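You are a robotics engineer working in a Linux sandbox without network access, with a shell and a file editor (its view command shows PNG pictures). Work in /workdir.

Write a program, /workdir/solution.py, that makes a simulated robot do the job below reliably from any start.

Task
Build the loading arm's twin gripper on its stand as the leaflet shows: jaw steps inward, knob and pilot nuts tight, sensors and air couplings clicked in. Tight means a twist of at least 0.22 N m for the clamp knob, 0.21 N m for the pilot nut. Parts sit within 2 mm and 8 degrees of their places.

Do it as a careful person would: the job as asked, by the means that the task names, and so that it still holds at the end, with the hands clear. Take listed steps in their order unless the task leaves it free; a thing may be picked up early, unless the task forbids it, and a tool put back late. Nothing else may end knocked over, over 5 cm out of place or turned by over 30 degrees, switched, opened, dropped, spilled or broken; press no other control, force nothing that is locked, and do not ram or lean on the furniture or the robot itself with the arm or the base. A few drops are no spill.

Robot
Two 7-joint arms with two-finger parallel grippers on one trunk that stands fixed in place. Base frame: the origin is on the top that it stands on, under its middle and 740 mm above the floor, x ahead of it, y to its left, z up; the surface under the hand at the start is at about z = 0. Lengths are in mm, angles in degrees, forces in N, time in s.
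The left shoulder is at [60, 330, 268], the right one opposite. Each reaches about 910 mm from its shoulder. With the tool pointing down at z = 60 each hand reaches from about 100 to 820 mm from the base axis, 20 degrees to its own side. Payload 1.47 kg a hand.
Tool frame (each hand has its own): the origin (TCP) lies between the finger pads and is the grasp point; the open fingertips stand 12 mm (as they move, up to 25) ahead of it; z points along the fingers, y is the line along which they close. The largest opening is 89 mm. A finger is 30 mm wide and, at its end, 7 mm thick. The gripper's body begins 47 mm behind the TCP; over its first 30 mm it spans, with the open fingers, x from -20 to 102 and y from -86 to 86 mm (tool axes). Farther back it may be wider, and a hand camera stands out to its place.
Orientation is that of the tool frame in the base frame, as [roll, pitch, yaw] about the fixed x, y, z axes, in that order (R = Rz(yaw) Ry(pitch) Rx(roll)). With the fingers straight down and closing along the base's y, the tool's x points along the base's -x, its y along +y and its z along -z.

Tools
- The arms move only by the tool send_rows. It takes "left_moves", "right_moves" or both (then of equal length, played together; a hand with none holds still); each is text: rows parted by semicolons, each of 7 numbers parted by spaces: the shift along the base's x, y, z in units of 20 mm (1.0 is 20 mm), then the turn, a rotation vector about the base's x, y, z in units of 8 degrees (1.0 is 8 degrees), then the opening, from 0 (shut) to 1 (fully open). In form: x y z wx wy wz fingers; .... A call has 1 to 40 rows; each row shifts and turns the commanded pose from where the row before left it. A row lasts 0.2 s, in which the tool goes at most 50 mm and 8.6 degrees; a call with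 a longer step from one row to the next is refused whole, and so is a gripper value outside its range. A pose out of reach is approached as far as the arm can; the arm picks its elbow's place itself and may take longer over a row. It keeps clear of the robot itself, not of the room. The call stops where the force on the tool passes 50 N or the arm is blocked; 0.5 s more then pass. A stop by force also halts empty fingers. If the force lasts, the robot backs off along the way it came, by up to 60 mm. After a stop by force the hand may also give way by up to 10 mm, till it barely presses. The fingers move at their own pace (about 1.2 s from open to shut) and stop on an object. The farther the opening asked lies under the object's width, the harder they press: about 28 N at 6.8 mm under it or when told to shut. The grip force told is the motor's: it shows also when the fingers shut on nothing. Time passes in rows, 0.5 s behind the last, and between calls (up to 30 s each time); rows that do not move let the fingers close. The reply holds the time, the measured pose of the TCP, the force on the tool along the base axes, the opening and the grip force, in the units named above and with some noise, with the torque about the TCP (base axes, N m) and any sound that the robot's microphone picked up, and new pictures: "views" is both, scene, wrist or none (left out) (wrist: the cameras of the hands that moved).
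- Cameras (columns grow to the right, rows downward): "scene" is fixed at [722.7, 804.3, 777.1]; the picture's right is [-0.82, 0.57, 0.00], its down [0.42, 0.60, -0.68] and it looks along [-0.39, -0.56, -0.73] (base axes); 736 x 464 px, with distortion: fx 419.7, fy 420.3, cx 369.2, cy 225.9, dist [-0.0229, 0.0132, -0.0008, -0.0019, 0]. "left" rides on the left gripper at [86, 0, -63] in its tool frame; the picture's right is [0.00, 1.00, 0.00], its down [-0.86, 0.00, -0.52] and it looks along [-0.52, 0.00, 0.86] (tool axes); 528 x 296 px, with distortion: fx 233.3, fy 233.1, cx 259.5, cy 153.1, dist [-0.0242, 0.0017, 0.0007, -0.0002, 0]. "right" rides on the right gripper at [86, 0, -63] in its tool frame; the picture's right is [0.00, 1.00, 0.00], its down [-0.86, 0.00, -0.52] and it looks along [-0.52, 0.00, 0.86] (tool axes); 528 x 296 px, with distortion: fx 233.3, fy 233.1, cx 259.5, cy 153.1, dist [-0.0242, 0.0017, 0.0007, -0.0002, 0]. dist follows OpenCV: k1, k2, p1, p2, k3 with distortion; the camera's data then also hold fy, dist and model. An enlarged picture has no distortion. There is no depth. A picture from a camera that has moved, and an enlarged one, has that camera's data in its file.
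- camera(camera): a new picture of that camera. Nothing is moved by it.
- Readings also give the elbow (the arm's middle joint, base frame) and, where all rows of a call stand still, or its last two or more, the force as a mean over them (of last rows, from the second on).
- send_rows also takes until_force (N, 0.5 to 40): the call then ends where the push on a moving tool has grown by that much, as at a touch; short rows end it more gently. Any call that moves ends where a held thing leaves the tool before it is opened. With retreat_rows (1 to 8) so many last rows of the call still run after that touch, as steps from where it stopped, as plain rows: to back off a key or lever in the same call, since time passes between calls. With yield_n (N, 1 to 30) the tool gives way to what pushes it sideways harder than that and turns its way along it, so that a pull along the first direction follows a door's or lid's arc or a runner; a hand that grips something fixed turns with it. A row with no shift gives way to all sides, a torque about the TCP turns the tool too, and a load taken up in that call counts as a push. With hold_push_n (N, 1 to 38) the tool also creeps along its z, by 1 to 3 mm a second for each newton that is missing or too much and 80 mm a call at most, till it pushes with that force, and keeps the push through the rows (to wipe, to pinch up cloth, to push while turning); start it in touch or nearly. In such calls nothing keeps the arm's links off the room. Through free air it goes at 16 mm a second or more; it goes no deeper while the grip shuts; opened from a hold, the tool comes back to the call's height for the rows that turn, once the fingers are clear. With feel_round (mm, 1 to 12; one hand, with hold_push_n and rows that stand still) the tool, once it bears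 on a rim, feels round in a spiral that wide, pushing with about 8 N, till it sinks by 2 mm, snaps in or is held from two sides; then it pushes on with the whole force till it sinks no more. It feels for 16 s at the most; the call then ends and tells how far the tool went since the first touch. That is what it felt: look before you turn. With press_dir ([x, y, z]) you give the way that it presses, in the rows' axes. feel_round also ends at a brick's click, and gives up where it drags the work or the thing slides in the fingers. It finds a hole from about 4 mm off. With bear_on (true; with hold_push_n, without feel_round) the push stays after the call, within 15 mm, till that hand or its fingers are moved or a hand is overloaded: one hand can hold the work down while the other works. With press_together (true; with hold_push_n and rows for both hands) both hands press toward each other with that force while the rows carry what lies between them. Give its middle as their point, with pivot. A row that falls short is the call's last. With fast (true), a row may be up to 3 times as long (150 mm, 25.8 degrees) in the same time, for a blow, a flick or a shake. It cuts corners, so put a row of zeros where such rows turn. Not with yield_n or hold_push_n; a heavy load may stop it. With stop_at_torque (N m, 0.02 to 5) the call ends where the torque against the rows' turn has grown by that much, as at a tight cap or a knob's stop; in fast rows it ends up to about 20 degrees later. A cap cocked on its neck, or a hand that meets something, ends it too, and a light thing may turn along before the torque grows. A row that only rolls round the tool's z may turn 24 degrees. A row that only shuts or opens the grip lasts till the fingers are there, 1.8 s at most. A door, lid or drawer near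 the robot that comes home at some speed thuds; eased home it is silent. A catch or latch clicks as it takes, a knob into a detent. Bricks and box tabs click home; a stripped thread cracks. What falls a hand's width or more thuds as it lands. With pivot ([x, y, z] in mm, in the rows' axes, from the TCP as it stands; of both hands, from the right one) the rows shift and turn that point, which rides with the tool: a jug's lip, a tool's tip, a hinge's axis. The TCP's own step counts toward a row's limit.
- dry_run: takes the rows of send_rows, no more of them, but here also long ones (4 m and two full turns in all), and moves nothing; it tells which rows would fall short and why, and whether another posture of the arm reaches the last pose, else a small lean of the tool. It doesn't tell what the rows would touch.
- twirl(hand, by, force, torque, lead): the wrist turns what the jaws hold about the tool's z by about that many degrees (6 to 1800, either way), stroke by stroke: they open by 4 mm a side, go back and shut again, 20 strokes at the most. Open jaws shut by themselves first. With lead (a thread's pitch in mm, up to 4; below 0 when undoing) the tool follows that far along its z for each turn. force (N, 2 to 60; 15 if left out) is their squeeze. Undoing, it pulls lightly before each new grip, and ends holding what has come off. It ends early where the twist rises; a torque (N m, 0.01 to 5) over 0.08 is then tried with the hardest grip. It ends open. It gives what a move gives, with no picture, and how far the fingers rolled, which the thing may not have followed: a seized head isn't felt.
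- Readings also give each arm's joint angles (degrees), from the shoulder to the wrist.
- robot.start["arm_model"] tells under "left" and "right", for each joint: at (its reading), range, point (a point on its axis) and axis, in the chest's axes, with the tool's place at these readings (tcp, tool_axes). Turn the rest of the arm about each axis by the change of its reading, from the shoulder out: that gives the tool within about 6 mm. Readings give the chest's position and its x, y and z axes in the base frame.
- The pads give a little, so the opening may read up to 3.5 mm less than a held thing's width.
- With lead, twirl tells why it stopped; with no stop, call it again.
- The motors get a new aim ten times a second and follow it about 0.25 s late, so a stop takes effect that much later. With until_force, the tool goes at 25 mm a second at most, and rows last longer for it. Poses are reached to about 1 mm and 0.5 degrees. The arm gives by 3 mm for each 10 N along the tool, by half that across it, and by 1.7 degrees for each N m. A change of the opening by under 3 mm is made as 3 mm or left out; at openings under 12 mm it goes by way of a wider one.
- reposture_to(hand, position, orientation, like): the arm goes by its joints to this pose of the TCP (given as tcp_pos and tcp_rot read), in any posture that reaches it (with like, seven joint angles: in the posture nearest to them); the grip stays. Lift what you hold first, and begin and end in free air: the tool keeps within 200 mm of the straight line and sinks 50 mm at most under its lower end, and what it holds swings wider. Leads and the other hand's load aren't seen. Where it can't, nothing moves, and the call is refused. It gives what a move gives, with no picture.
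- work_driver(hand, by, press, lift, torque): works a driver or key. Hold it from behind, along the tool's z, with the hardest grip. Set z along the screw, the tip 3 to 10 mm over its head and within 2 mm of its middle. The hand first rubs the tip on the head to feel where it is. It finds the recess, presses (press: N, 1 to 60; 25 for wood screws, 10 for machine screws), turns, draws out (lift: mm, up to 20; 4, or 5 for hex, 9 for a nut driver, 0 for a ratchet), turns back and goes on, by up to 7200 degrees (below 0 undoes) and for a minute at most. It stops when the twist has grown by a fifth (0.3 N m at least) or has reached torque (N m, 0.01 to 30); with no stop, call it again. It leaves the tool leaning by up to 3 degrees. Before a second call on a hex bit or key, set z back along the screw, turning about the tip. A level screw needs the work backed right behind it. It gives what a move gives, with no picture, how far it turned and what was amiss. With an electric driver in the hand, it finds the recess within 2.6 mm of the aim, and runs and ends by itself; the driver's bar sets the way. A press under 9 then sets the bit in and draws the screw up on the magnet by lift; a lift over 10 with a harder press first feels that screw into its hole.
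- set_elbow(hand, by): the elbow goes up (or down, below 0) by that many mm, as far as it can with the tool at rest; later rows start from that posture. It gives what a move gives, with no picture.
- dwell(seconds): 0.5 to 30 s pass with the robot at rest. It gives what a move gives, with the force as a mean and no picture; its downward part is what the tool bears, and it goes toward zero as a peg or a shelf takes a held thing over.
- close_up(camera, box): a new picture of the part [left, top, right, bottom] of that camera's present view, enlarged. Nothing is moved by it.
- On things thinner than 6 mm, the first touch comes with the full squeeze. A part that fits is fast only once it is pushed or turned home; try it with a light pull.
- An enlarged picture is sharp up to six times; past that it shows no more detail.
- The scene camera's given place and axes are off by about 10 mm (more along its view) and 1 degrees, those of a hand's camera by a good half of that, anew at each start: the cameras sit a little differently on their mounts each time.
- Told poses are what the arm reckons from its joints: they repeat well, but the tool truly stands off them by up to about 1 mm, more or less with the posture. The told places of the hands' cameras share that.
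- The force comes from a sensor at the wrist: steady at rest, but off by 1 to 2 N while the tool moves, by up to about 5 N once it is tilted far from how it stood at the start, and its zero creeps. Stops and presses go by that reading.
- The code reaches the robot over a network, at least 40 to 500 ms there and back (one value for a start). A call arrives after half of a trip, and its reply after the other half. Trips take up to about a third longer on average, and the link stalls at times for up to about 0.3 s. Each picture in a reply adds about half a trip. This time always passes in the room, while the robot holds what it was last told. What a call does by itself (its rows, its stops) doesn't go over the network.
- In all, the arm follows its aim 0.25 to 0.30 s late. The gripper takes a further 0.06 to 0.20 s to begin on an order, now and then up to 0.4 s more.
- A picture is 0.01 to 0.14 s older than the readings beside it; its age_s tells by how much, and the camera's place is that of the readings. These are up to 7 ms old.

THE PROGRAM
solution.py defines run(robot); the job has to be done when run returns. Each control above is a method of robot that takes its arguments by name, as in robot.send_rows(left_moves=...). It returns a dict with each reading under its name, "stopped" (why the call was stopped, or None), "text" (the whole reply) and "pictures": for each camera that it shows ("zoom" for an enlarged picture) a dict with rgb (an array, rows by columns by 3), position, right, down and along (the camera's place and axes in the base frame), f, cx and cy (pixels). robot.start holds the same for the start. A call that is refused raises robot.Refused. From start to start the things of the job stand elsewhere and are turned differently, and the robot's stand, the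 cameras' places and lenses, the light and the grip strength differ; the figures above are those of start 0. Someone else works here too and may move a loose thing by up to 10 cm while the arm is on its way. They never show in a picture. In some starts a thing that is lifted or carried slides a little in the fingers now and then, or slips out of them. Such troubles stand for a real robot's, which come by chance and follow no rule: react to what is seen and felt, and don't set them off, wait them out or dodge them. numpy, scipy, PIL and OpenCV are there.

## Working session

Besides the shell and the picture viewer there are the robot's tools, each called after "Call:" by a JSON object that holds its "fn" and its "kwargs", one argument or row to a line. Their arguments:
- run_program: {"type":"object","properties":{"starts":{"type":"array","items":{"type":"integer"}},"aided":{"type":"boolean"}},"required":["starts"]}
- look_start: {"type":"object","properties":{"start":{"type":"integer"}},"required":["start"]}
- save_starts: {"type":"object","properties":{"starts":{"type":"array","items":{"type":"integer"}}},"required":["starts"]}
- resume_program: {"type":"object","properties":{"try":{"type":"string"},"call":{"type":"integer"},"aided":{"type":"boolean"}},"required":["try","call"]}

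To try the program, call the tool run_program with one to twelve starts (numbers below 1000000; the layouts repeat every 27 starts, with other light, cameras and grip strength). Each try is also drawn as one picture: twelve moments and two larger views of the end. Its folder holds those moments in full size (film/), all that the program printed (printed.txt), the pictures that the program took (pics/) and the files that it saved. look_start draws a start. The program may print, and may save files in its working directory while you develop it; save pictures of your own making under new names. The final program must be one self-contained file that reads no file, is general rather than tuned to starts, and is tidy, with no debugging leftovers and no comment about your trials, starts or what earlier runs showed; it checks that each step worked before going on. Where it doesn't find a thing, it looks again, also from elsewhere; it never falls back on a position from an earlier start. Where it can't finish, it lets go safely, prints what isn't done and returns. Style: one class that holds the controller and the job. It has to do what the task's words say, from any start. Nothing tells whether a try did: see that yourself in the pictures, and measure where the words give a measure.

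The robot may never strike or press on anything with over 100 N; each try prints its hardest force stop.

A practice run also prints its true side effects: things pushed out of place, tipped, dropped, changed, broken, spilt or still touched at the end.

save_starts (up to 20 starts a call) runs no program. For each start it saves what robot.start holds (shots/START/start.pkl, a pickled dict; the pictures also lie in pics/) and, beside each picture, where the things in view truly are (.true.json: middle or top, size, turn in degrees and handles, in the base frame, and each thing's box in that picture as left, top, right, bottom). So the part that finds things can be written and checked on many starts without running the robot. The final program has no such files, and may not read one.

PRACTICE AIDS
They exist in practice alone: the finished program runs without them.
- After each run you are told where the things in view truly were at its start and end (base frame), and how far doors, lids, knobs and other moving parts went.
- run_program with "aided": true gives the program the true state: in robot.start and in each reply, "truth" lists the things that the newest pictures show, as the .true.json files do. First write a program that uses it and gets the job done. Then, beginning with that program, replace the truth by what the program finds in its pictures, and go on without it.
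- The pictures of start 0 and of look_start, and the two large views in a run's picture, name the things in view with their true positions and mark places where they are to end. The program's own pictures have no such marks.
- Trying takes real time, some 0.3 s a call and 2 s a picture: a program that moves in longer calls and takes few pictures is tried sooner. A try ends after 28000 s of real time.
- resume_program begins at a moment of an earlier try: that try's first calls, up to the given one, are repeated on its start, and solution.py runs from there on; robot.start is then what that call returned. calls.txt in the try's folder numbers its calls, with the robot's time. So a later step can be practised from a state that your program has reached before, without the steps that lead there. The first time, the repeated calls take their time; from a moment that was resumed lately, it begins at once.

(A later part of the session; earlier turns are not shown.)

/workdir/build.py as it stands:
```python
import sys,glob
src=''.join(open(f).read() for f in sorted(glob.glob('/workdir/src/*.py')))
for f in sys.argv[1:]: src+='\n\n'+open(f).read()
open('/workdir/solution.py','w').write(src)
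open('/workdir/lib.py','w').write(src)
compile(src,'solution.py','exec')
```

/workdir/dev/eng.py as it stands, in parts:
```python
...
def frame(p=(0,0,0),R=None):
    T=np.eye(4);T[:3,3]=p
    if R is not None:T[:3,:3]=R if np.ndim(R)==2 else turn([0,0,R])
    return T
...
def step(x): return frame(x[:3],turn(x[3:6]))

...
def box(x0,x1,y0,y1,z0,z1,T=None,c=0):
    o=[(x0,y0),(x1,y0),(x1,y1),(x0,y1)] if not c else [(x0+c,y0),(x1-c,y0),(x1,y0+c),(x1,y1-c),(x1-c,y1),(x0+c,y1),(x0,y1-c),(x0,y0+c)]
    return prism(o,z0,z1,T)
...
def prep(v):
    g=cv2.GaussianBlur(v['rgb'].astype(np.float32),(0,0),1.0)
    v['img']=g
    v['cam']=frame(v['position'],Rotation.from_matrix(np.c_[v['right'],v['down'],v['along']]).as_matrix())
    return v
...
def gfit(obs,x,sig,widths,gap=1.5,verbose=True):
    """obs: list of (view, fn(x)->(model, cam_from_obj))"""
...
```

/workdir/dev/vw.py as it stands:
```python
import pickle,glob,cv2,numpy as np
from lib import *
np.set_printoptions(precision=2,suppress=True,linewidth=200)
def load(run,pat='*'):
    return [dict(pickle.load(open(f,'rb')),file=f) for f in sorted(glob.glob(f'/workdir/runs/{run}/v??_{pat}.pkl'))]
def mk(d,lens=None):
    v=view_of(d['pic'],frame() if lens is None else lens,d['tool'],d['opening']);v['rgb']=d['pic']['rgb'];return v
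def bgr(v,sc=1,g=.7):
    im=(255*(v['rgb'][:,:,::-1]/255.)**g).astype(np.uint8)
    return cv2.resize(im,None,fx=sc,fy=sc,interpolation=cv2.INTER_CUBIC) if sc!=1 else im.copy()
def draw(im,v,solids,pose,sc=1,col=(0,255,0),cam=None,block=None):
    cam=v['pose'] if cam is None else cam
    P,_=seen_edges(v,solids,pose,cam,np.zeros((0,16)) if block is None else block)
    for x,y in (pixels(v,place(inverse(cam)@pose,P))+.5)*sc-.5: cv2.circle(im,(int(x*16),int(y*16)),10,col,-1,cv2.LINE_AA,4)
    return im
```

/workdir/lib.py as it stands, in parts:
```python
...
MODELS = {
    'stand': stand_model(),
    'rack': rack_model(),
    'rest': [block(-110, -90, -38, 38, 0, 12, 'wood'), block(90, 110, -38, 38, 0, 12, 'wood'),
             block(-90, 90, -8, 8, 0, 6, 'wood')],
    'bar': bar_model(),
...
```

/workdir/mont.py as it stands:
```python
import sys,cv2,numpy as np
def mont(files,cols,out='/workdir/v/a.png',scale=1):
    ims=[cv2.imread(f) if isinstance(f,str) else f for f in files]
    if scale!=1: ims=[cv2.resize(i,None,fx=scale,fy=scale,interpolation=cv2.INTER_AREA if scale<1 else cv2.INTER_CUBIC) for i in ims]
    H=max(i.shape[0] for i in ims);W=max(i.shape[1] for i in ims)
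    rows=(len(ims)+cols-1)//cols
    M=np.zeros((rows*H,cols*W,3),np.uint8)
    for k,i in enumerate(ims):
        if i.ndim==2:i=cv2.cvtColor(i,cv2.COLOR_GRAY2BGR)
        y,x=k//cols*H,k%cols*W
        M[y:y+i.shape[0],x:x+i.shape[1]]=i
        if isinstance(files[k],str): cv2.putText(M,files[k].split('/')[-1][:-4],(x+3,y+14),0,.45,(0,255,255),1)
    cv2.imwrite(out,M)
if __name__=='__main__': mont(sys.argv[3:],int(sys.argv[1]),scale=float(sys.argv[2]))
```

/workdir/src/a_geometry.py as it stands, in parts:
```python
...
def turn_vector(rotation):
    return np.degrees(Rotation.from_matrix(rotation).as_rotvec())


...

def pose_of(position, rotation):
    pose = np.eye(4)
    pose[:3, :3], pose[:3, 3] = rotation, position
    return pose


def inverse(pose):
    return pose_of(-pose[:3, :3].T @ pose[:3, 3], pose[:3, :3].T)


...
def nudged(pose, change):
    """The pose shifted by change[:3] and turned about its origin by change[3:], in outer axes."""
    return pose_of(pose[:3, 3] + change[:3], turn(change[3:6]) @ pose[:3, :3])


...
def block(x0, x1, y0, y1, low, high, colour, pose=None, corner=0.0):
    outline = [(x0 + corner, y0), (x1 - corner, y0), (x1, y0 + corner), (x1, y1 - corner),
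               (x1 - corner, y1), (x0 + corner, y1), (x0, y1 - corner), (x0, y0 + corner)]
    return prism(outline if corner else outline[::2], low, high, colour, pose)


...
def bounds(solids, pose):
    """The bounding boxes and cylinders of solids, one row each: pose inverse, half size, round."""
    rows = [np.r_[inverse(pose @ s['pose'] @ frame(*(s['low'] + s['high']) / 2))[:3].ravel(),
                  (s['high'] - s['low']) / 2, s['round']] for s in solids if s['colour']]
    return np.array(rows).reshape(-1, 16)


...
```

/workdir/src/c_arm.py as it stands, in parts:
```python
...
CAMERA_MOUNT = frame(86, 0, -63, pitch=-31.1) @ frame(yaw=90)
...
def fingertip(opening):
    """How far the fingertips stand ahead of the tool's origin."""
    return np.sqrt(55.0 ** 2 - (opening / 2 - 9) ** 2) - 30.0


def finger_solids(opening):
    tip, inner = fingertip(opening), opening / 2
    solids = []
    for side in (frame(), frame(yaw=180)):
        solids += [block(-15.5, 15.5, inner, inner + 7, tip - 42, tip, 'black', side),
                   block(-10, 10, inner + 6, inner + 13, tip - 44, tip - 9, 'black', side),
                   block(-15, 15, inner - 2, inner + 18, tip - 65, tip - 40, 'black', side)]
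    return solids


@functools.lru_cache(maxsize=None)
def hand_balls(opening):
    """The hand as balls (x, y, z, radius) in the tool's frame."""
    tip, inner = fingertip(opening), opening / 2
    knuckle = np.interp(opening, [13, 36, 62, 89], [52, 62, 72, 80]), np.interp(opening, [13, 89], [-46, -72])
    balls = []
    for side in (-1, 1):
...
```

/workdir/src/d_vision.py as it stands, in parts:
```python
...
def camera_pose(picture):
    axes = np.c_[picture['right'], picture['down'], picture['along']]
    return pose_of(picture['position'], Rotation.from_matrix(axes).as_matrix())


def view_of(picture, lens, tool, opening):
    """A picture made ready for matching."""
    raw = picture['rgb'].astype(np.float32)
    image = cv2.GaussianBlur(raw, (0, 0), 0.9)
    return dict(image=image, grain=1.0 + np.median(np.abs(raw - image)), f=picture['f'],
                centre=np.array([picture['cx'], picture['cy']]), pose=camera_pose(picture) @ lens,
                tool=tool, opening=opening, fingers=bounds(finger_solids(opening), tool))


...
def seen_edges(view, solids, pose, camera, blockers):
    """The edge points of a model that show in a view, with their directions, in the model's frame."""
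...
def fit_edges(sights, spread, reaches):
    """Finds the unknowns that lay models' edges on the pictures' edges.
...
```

View /workdir/v/a.png

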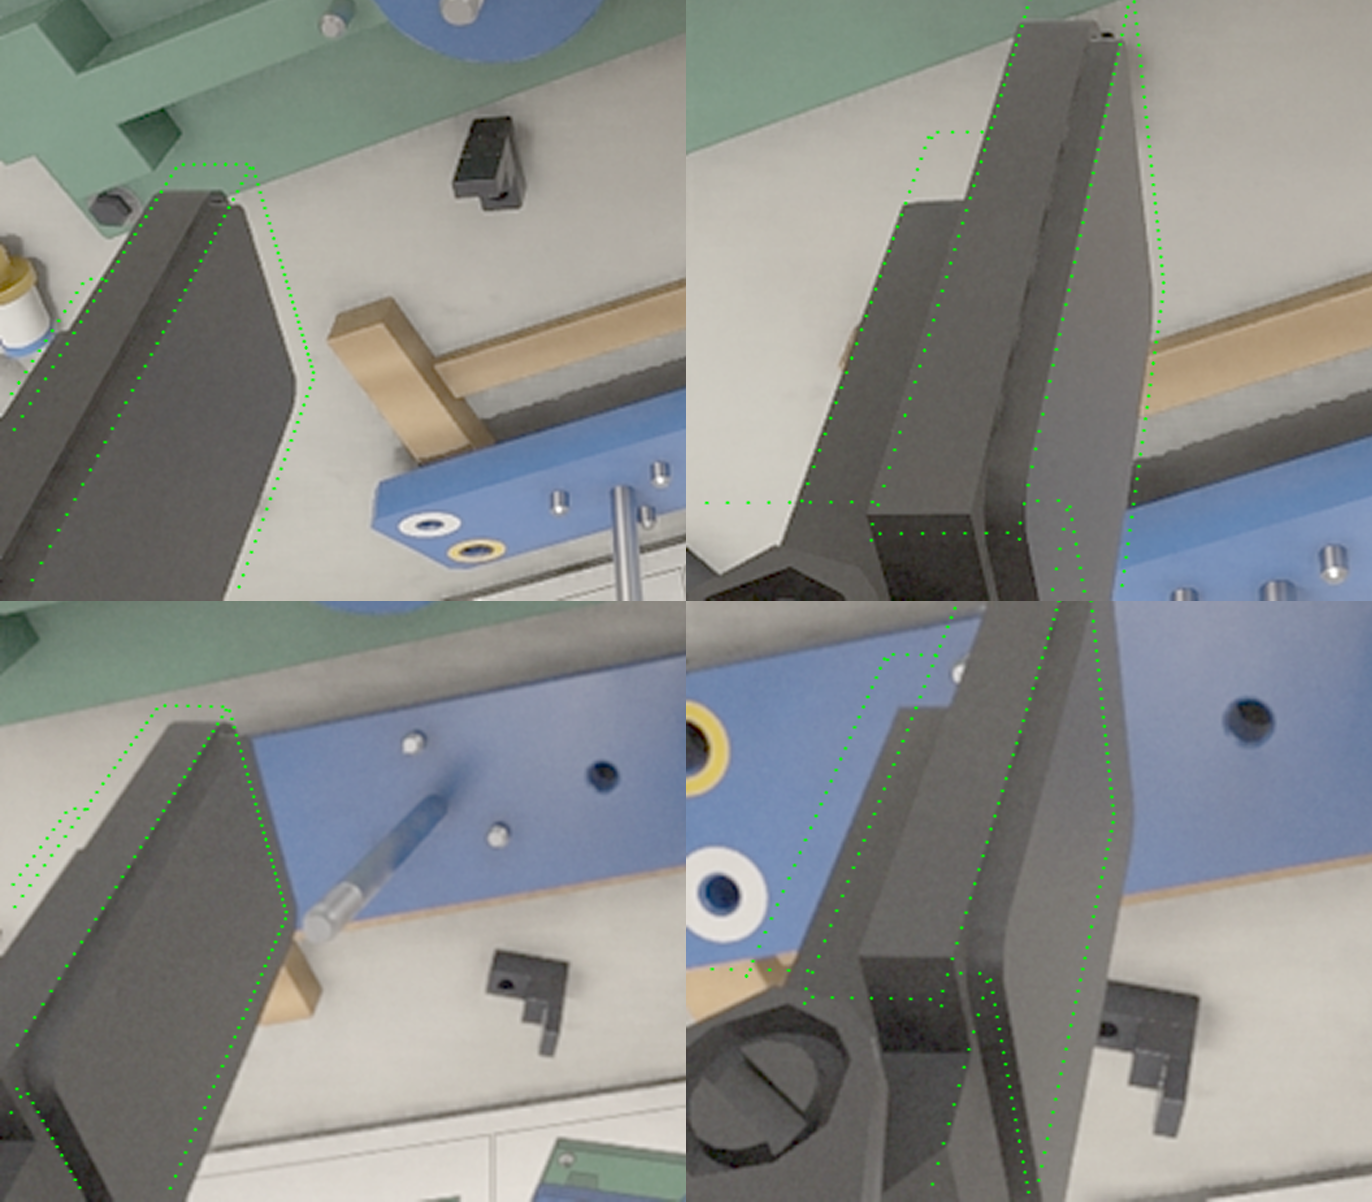

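```bash
cd /workdir; cat > t.py <<'E'
from vw import *
import eng
from mont import mont
names='hw th tip phw pth pin plen bhw bth btip'.split()
g0=np.array([15,7,-1.5,14,2,1,37,9,12,11.])
def model(g,o):
    hw,th,tip,phw,pth,pin,plen,bhw,bth,btip=g;t=fingertip(o)+tip;i=o/2;m=[]
    for T in(eng.frame(),eng.frame(R=180)):
        m+=[eng.box(-hw,hw,i+pth,i+th,t-plen-pin-1,t,T),eng.box(-phw,phw,i,i+pth,t-pin-plen,t-pin,T),eng.box(-bhw,bhw,i+th,i+bth,t-40,t-btip,T)]
    return m
runs=['007_start0','007_start4','007_start8','007_start1'];obs=[]
for k,run in enumerate(runs):
    L,S=pickle.load(open(f'runs/{run}/cal.pk','rb'))
    for d in load(run,'fing')[2:]:
        v=eng.prep(dict(d['pic']))
        obs.append((v,lambda x,d=d,v=v,L=L,k=k:(model(x[:10],d['opening']),inverse(v['cam']@L)@d['tool']@eng.step(x[10+6*k:16+6*k]))))
x=np.r_[g0,np.zeros(24)];x[10+12+1]=1.5
x=eng.gfit(obs,x,np.r_[np.zeros(10),[3,3,3,0,0,0]*4],[3,2,2,1.5],verbose=False)
x=eng.gfit(obs,x,np.r_[np.ones(10)*2,[2,2,1,.5,.5,.5]*4],[1.5,1.2,1,.8,.6,.5,.4])
print(dict(zip(names,x.round(2).tolist())));print(x[10:].reshape(4,6))
ims=[]
for v,fn in obs[2:6]:
    m,M=fn(x);ims.append(eng.draw(v,m,M,np.eye(4))[100:,:528])
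mont(ims,4,scale=.75)
E
./py t.py
```

```text
[(0.62, 0.63), (0.64, 0.28), (0.58, 0.76), (0.75, 0.32), (0.69, 0.43), (0.68, 0.35), (0.72, 0.34), (0.72, 0.26)]
{'hw': 14.95, 'th': 7.26, 'tip': -1.7, 'phw': 14.85, 'pth': 2.27, 'pin': 0.4, 'plen': 36.99, 'bhw': 8.74, 'bth': 13.4, 'btip': 10.49}
[[ 1.4   0.72 -0.04 -0.07 -0.27  0.39]
 [-0.51 -0.53 -0.3  -0.04 -0.11  0.15]
 [ 0.11  2.11  1.05  0.13 -0.22 -0.14]
 [ 0.86  0.6  -1.39 -0.24 -0.07  0.03]]
```

```bash
cd /workdir; cat > t.py <<'E'
from vw import *
from scipy.optimize import least_squares
def fing(o):
    t=fingertip(o)-1.7;i=o/2;m=[]
    for T in(frame(),frame(yaw=180)):
        m+=[block(-15,15,i+2.2,i+7.2,t-38.4,t,'black',T),block(-14.8,14.8,i,i+2.2,t-37.4,t-.4,'black',T),block(-8.8,8.8,i+7.2,i+13.4,t-40,t-10.5,'black',T)]
    return m
NO=np.zeros((0,16))
def lensof(x): return nudged(frame(),x)
for run in ['007_start0','007_start4','007_start8','007_start1']:
    L,S=pickle.load(open(f'runs/{run}/cal.pk','rb'))
    C=[mk(d) for d in load(run,'cal')];F=[mk(d) for d in load(run,'fing')[1:]];U=[mk(d) for d in load(run,'sur')]
    U=[v for v in U if len(seen_edges(v,MODELS['stand'],S,v['pose']@L,v['fingers'])[0])>350]
    def go(C,F,tag,free=0):
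        s=[(v,MODELS['stand'],v['fingers'],lambda u,v=v:(nudged(S,u[6:12]),v['pose']@L@lensof(u[:6]))) for v in C]+[(v,fing(v['opening']),NO,lambda u,v=v:(v['tool']@frame(*u[12:15]),v['pose']@L@lensof(u[:6]))) for v in F]
        u,sh=fit_edges(s,[5,5,5,1,1,1,5,5,.5,0,0,1,free,free,free],[3,2,2,1.5,1.5,1,1,.7]);M=L@lensof(u[:6])
        print(' ',tag,M[:3,3],turn_vector(M[:3,:3]),'dS',u[6:9],'off',u[12:],sh)
    print(run)
    go(C,[],'cal ');go(C+U,[],'c+su');go([],F,'fing');go(C,F,'c+f ');go(C+U,F,'all ');go(C+U,F,'allo',2)
E
./py t.py
```

```text
007_start0
  cal  [-5.01 -0.98 -2.86] [-0.24 -0.23  0.31] dS [ 0.02  0.01 -0.07] off [0. 0. 0.] [0.67 0.64 0.67 0.65 0.71]
  c+su [-4.54 -0.43 -2.92] [-0.12 -0.31  0.17] dS [ 0.03 -0.08  0.02] off [0. 0. 0.] [0.67 0.63 0.66 0.65 0.71 0.64 0.63 0.69 0.68 0.67 0.67]
  fing [-6.33  1.59 -2.55] [ 0.61 -0.04 -0.08] dS [0. 0. 0.] off [0. 0. 0.] [0.1  0.57 0.69]
  c+f  [-6.28  0.82 -2.35] [0.21 0.05 0.25] dS [ 0.13  0.03 -0.39] off [0. 0. 0.] [0.66 0.61 0.66 0.65 0.69 0.1  0.55 0.67]
  all  [-6.11  0.61 -2.36] [ 0.1  -0.04  0.26] dS [ 0.09 -0.18 -0.1 ] off [0. 0. 0.] [0.59 0.63 0.65 0.62 0.69 0.63 0.63 0.69 0.66 0.67 0.67 0.11 0.53 0.67]
  allo [-4.88 -0.25 -2.95] [-0.09 -0.25  0.16] dS [ 0.04 -0.11  0.06] off [ 0.9   0.93 -0.3 ] [0.66 0.62 0.66 0.65 0.71 0.64 0.63 0.69 0.68 0.67 0.67 0.1  0.52 0.68]
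007_start4
  cal  [-2.58  2.94  3.84] [0.07 0.21 0.25] dS [-0.01 -0.    0.09] off [0. 0. 0.] [0.74 0.72 0.73 0.74 0.75]
  c+su [-2.65  2.71  4.08] [0.04 0.24 0.24] dS [ 0.06  0.05 -0.13] off [0. 0. 0.] [0.74 0.72 0.73 0.74 0.75 0.75 0.75 0.73 0.74]
  fing [-2.19  2.99  3.8 ] [0.5  0.24 0.05] dS [0. 0. 0.] off [0. 0. 0.] [0.11 0.54 0.79]
  c+f  [-1.93  2.11  4.05] [-0.09  0.11  0.1 ] dS [ 0.06  0.03 -0.18] off [0. 0. 0.] [0.73 0.71 0.72 0.74 0.75 0.12 0.53 0.78]
  all  [-1.96  2.18  4.04] [-0.05  0.13  0.13] dS [ 0.1   0.12 -0.28] off [0. 0. 0.] [0.73 0.7  0.72 0.74 0.75 0.74 0.74 0.73 0.75 0.12 0.53 0.78]
  allo [-2.52  2.81  4.09] [0.06 0.22 0.19] dS [ 0.1   0.06 -0.18] off [-0.48 -0.45 -0.16] [0.74 0.72 0.73 0.74 0.75 0.75 0.74 0.73 0.74 0.11 0.55 0.78]
007_start8
  cal  [ 0.3   7.96 -1.44] [-0.09 -0.07 -1.03] dS [ 0.04  0.02 -0.31] off [0. 0. 0.] [0.71 0.67 0.73 0.7  0.75]
  c+su [ 0.39  7.84 -1.31] [-0.11 -0.12 -0.85] dS [-0.07  0.07 -0.33] off [0. 0. 0.] [0.72 0.68 0.73 0.68 0.73 0.63 0.63 0.74 0.73]
  fing [ 7.21 11.96 -2.15] [ 1.6  -3.87  0.25] dS [0. 0. 0.] off [0. 0. 0.] [0.26 0.35 0.29]
  c+f  [-0.01 10.59 -1.3 ] [ 0.48 -0.06 -0.74] dS [-0.12  0.13 -0.08] off [0. 0. 0.] [0.7  0.67 0.67 0.65 0.71 0.4  0.25 0.19]
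  all  [-0.03 10.13 -1.06] [ 0.31 -0.09 -0.73] dS [ 0.07  0.08 -0.18] off [0. 0. 0.] [0.62 0.64 0.68 0.63 0.73 0.61 0.6  0.72 0.73 0.37 0.27 0.2 ]
  allo [ 1.61  7.86 -1.06] [-0.09 -0.39 -0.85] dS [-0.03  0.26 -0.31] off [1.77 1.27 0.9 ] [0.69 0.66 0.7  0.61 0.74 0.62 0.61 0.76 0.74 0.41 0.3  0.19]
007_start1
  cal  [-0.84  1.2  13.03] [0.29 0.04 0.58] dS [ 0.32  0.   -0.21] off [0. 0. 0.] [0.69 0.75 0.74 0.75 0.77]
  c+su [-0.6   0.96 13.88] [ 0.32 -0.    0.51] dS [ 0.39  0.14 -0.85] off [0. 0. 0.] [0.69 0.75 0.73 0.76 0.76 0.74 0.73 0.78 0.78 0.74]
  fing [-2.38  1.83 13.08] [0.65 0.13 0.32] dS [0. 0. 0.] off [0. 0. 0.] [0.22 0.66 0.71]
  c+f  [-2.67  1.31 13.4 ] [0.33 0.44 0.62] dS [ 0.39 -0.01 -0.41] off [0. 0. 0.] [0.68 0.73 0.71 0.73 0.76 0.21 0.62 0.7 ]
  all  [-2.42  1.35 13.44] [0.37 0.31 0.67] dS [ 0.41 -0.06 -0.27] off [0. 0. 0.] [0.65 0.7  0.71 0.74 0.71 0.73 0.71 0.78 0.78 0.62 0.21 0.62 0.71]
  allo [-0.7   0.88 13.94] [0.3  0.02 0.49] dS [ 0.39  0.14 -0.9 ] off [0.04 1.41 0.77] [0.69 0.75 0.73 0.75 0.76 0.74 0.74 0.78 0.78 0.74 0.22 0.64 0.71]
```

```bash
cd /workdir; cat > t2.py <<'E'
from vw import *
for run in ['007_start0','007_start8']:
    for d in load(run)[:14]:
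        M=inverse(d['tool'])@camera_pose(d['pic']);print(d['file'][-12:-4],M[:3,3],turn_vector(M[:3,:3]@CAMERA_MOUNT[:3,:3].T),d['pic'].get('age_s'),round(d['pic']['f'],2),round(d['pic']['cx'],2),round(d['pic']['cy'],2),d['opening'])
print(repr(d['pic']['right'].tolist() if hasattr(d['pic']['right'],'tolist') else d['pic']['right']),list(d['pic']['position']))
E
./py t2.py
```

```text
v00_fing [ 87.05  -0.88 -62.6 ] [-0.04 -0.03 -0.1 ] 0.044 389.2 262.9 53.0 88.8
v01_fing [ 86.96  -1.17 -62.95] [-0.09 -0.09 -0.21] 0.027 389.2 262.9 53.0 88.8
/v02_cal [ 86.03  -1.49 -62.85] [-0.06 -0.01 -0.19] 0.022 223.9 258.9 153.6 88.8
/v03_cal [ 84.89  -0.05 -62.8 ] [ 0.02  0.06 -0.14] 0.047 223.9 258.9 153.6 88.8
/v04_cal [ 85.5    1.09 -62.87] [-0.01 -0.04 -0.08] 0.042 223.9 258.9 153.6 88.8
/v05_cal [ 87.27  -0.56 -62.25] [ 0.03 -0.12 -0.  ] 0.043 223.9 258.9 153.6 88.8
/v06_cal [ 86.64   0.61 -63.07] [-0.07 -0.   -0.04] 0.044 223.9 258.9 153.6 88.8
v07_fing [ 86.68   0.52 -63.07] [-0.08  0.01 -0.04] 0.022 389.2 262.9 53.0 88.8
v08_fing [ 87.11   0.9  -62.89] [ 0.03 -0.1  -0.04] 0.036 576.9 262.6 -6.8 39.6
/v09_sur [ 86.41  -1.32 -62.86] [-0.03 -0.04 -0.15] 0.026 337.0 391.0 230.7 88.8
/v10_sur [ 86.41  -1.32 -62.86] [-0.03 -0.04 -0.16] 0.031 336.0 123.0 230.6 88.8
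/v11_sur [ 86.12  -1.06 -62.65] [-0.06 -0.05 -0.01] 0.039 337.0 391.0 230.7 88.8
/v12_sur [ 86.12  -1.06 -62.75] [-0.05 -0.03 -0.01] 0.034 336.0 123.0 230.6 88.8
/v13_sur [ 86.72  -0.54 -62.78] [-0.04 -0.06 -0.04] 0.038 337.0 391.0 230.7 88.8
v00_fing [ 87.82   0.3  -62.15] [-0.09 -0.08  0.  ] 0.031 389.2 262.9 53.0 88.8
v01_fing [ 88.83  -0.06 -62.19] [-0.06  0.01 -0.  ] 0.027 389.2 262.9 53.0 88.8
/v02_cal [ 88.43  -0.78 -61.94] [-0.02 -0.03 -0.01] 0.036 223.9 258.9 153.6 88.8
/v03_cal [ 87.1   -1.39 -62.31] [ 0.03  0.04 -0.03] 0.022 223.9 258.9 153.6 88.8
/v04_cal [ 85.9   -0.15 -61.99] [ 0.08 -0.05 -0.06] 0.015 223.9 258.9 153.6 88.8
/v05_cal [ 88.22   0.97 -61.59] [-0.1  -0.11  0.04] 0.025 223.9 258.9 153.6 88.8
/v06_cal [ 86.88   1.25 -62.09] [-0.04 -0.1   0.06] 0.028 223.9 258.9 153.6 88.8
v07_fing [ 86.87   1.25 -61.99] [-0.05 -0.08  0.08] 0.035 389.2 262.9 53.0 88.8
v08_fing [ 86.91   1.39 -62.09] [-0.06 -0.07  0.08] 0.032 576.9 262.6 -6.8 39.6
/v09_sur [ 88.77  -0.95 -62.59] [-0.05  0.08  0.03] 0.046 337.0 391.0 230.7 88.8
/v10_sur [ 88.87  -0.98 -62.49] [-0.06  0.07  0.01] 0.029 336.0 123.0 230.6 88.8
/v11_sur [ 88.45  -0.65 -62.  ] [0.03 0.11 0.05] 0.023 337.0 391.0 230.7 88.8
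/v12_sur [ 88.23  -0.68 -62.07] [0.05 0.13 0.05] 0.041 336.0 123.0 230.6 88.8
/v13_sur [ 88.25   0.53 -61.38] [-0.11  0.08  0.05] 0.021 337.0 391.0 230.7 88.8
[0.342, -0.9397, -0.0018] [np.float64(686.5), np.float64(557.6), np.float64(356.1)]
```

```bash
cd /workdir
python3 - <<'E'
s=open('/workdir/src/d_vision.py').read()
s=s.replace("def view_of(picture, lens, tool, opening):","def view_of(picture, mount, tool, opening):").replace("pose=camera_pose(picture) @ lens","pose=tool @ mount")
open('/workdir/src/d_vision.py','w').write(s)
s=open('/workdir/dev/vw.py').read()
s=s.replace("frame() if lens is None else lens","CAMERA_MOUNT if lens is None else CAMERA_MOUNT@lens")
open('/workdir/dev/vw.py','w').write(s)
s=open('/workdir/t.py').read()
s=s.replace("[3,2,2,1.5,1.5,1,1,.7]","[4,3,3,2,2,1.5,1.5,1,1,.7]").replace("M=L@lensof(u[:6])\n","M=L@lensof(u[:6])\n        if tag=='all ':pickle.dump((M,nudged(S,u[6:12])),open(f'runs/{run}/cal2.pk','wb'))\n").replace("go(C,[],'cal ');","").replace("go(C,F,'c+f ');","")
open('/workdir/t.py','w').write(s)
E
./py build.py; ./py t.py; cat > t2.py <<'E'
from vw import *
import eng
names='hw th tip phw pth pin plen bhw bth btip'.split()
g0=np.array([15,7.2,-1.7,14.8,2.2,.4,37,8.8,13.4,10.5])
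def model(g,o):
    hw,th,tip,phw,pth,pin,plen,bhw,bth,btip=g;t=fingertip(o)+tip;i=o/2;m=[]
    for T in(eng.frame(),eng.frame(R=180)):
        m+=[eng.box(-hw,hw,i+pth,i+th,t-plen-pin-1,t,T),eng.box(-phw,phw,i,i+pth,t-pin-plen,t-pin,T),eng.box(-bhw,bhw,i+th,i+bth,t-40,t-btip,T)]
    return m
runs=['007_start0','007_start4','007_start8','007_start1']
for sel in(slice(1,3),slice(3,4)):
  obs=[]
  for k,run in enumerate(runs):
    L,S=pickle.load(open(f'runs/{run}/cal2.pk','rb'))
    for d in load(run,'fing')[sel]:
        v=eng.prep(dict(d['pic']))
        obs.append((v,lambda x,d=d,v=v,L=L,k=k:(model(x[:10],d['opening']),inverse(CAMERA_MOUNT@L)@eng.step(x[10+6*k:16+6*k]))))
  x=np.r_[g0,np.zeros(24)]
  x=eng.gfit(obs,x,np.r_[np.ones(10)*2,[.2,.2,.05,0,0,0]*4],[1.5,1.2,1,.8,.6,.5,.4])
  print(dict(zip(names,x.round(2).tolist())));print(x[10:].reshape(4,6)[:,:3].tolist().__repr__()[:0],x[10:].reshape(4,6)[:,:3].ravel())
E
./py t2.py
```

```text
007_start0
  c+su [-4.33 -0.39 -2.75] [-0.09 -0.3   0.12] dS [-0.21 -1.04 -0.08] off [0. 0. 0.] [0.67 0.64 0.65 0.62 0.7  0.64 0.63 0.7  0.68 0.67 0.67]
  fing [-5.04  0.8  -2.93] [ 0.58 -0.19  0.11] dS [0. 0. 0.] off [0. 0. 0.] [0.54 0.56 0.67]
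  all  [-5.  -0.2 -2.6] [-0.04 -0.19  0.15] dS [-0.19 -1.09 -0.15] off [0. 0. 0.] [0.66 0.63 0.65 0.64 0.69 0.64 0.63 0.69 0.67 0.67 0.66 0.54 0.56 0.66]
  allo [-4.49 -0.18 -2.74] [-0.05 -0.27  0.12] dS [-0.18 -1.06 -0.05] off [ 0.04  0.38 -0.13] [0.66 0.64 0.65 0.63 0.7  0.64 0.63 0.69 0.68 0.67 0.66 0.54 0.56 0.66]
007_start4
  c+su [-2.48  2.49  3.96] [-0.01  0.16  0.27] dS [ 0.15  1.18 -0.03] off [0. 0. 0.] [0.74 0.72 0.72 0.73 0.75 0.75 0.74 0.72 0.75]
  fing [-2.88  3.48  4.04] [0.39 0.25 0.16] dS [0. 0. 0.] off [0. 0. 0.] [0.61 0.59 0.77]
  all  [-2.72  3.02  4.17] [0.1  0.2  0.27] dS [ 0.21  1.17 -0.14] off [0. 0. 0.] [0.73 0.73 0.72 0.71 0.74 0.75 0.74 0.72 0.74 0.6  0.59 0.77]
  allo [-2.61  2.59  3.94] [0.   0.19 0.25] dS [ 0.17  1.17 -0.04] off [ 0.42  0.11 -0.1 ] [0.74 0.72 0.71 0.72 0.75 0.75 0.74 0.72 0.75 0.61 0.6  0.76]
007_start8
  c+su [ 0.39  7.73 -1.62] [ 0.14 -0.12 -0.84] dS [-1.56 -0.15  0.01] off [0. 0. 0.] [0.71 0.68 0.72 0.7  0.73 0.61 0.61 0.7  0.7 ]
  fing [-0.08  8.31 -2.41] [ 0.32 -0.16 -0.6 ] dS [0. 0. 0.] off [0. 0. 0.] [0.6  0.65 0.7 ]
  all  [-0.42  8.02 -2.31] [ 0.14  0.   -0.68] dS [-1.74 -0.2   0.56] off [0. 0. 0.] [0.72 0.68 0.67 0.69 0.7  0.62 0.63 0.72 0.71 0.6  0.65 0.7 ]
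  allo [ 0.38  7.96 -1.59] [ 0.18 -0.15 -0.71] dS [-1.64 -0.14  0.06] off [-0.27  0.55  0.71] [0.72 0.67 0.69 0.69 0.71 0.63 0.63 0.74 0.73 0.6  0.65 0.7 ]
007_start1
  c+su [-0.6   0.8  14.06] [0.32 0.01 0.47] dS [-0.28 -0.53 -0.38] off [0. 0. 0.] [0.68 0.73 0.73 0.74 0.76 0.74 0.74 0.78 0.77 0.72]
  fing [-1.4   1.53 13.86] [0.45 0.12 0.39] dS [0. 0. 0.] off [0. 0. 0.] [0.6  0.64 0.71]
  all  [-1.29  1.46 13.9 ] [0.44 0.12 0.56] dS [-0.25 -0.63  0.01] off [0. 0. 0.] [0.67 0.75 0.73 0.72 0.74 0.74 0.74 0.78 0.77 0.69 0.58 0.62 0.71]
  allo [-0.71  0.73 14.13] [0.31 0.03 0.46] dS [-0.27 -0.53 -0.42] off [0.41 0.5  0.45] [0.68 0.74 0.72 0.74 0.76 0.74 0.74 0.77 0.77 0.72 0.6  0.64 0.71]
[(0.69, 0.19), (0.74, 0.22), (0.81, 0.2), (0.81, 0.17), (0.71, 0.3), (0.75, 0.3), (0.78, 0.28), (0.82, 0.19)]
{'hw': 14.63, 'th': 7.75, 'tip': -2.0, 'phw': 14.6, 'pth': 2.73, 'pin': -0.0, 'plen': 36.76, 'bhw': 8.38, 'bth': 13.31, 'btip': 9.59}
 [-0.07  0.   -0.01  0.01  0.01 -0.01 -0.29  0.04  0.01 -0.1   0.    0.01]
[(0.68, 0.33), (0.8, 0.31), (0.68, 0.32), (0.76, 0.29)]
{'hw': 14.61, 'th': 7.37, 'tip': -1.97, 'phw': 14.55, 'pth': 2.34, 'pin': 0.03, 'plen': 36.79, 'bhw': 8.88, 'bth': 13.3, 'btip': 11.41}
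 [-0.11  0.01  0.01 -0.09  0.02  0.   -0.01 -0.01 -0.01  0.01  0.02 -0.01]
```

```bash
cd /workdir; python3 - <<'E'
s=open('/workdir/src/c_arm.py').read()
a=s.index("def finger_solids");b=s.index("@functools")
s=s[:a]+'''def finger_solids(opening):
    """Pads, plates and backings of both fingers as the hand's camera sees them."""
    tip, inner = fingertip(opening) - 2, opening / 2
    return [solid for side in (frame(), frame(yaw=180)) for solid in (
        block(-14.6, 14.6, inner, inner + 2.4, tip - 36.8, tip - 0.3, 'black', side),
        block(-14.6, 14.6, inner + 2.4, inner + 7.5, tip - 37.8, tip, 'black', side),
        block(-8.7, 8.7, inner + 7.5, inner + 13.3, tip - 40, tip - 10.5, 'black', side))]


def knuckle_solids(opening):
    tip, inner = fingertip(opening), opening / 2
    return [block(-15, 15, inner - 2, inner + 24, tip - 70, tip - 39, 'black', side)
            for side in (frame(), frame(yaw=180))]


'''+s[b:]
open('/workdir/src/c_arm.py','w').write(s)
s=open('/workdir/src/d_vision.py').read()
s=s.replace("fingers=bounds(finger_solids(opening), tool))","fingers=bounds(finger_solids(opening) + knuckle_solids(opening), tool))")
open('/workdir/src/d_vision.py','w').write(s)
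E
./py build.py; cat >> dev/vw.py <<'E'
import json
KIND={'carrier bar':'bar','gripper body':'body','wedge piston':'piston','jaw cover':'cover','stepped jaw':'jaw','clamp knob':'knob','pilot nut':'nut','jaw sensor':'sensor','air coupling':'coupling'}
def truth(n):
    return [(KIND[t['name']],t) for t in json.load(open(f'/workdir/shots/{n%27}/pics/000_scene.true.json'))['things']]
E
cat > t.py <<'E'
from vw import *
from mont import mont
ims=[]
for run,ids in(('007_start0',(0,4)),('007_start1',(0,15)),('007_start4',(1,8)),('007_start8',(1,4))):
    D=load(run,'sur')
    for i in ids:
        v=mk(D[i]);t=np.log(v['image']+6);m=np.median(t.reshape(-1,3),0);t-=m
        print(run,np.exp(m),v['grain'])
        a=t[...,0]-t[...,1];b=t[...,1]-t[...,2]
        c=np.clip(128+np.dstack([-(a+b)*500,(b-a)*300,(a+b)*500]),0,255).astype(np.uint8)
        ims+=[bgr(v,1,1),c]
mont(ims,4,scale=.8)
E
./py t.py
```

```text
007_start0 [134.43 133.44 123.62] 1.4337769
007_start0 [128.73 127.4  116.85] 1.3725586
007_start1 [156.71 141.27 126.28] 1.9500275
007_start1 [134.5  120.93 105.28] 1.8286743
007_start4 [137.41 131.46 119.32] 1.5526772
007_start4 [128.97 122.73 110.48] 1.4982033
007_start8 [154.76 145.98 132.35] 1.6616669
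007_start8 [155.97 146.58 133.05] 1.5619965
```

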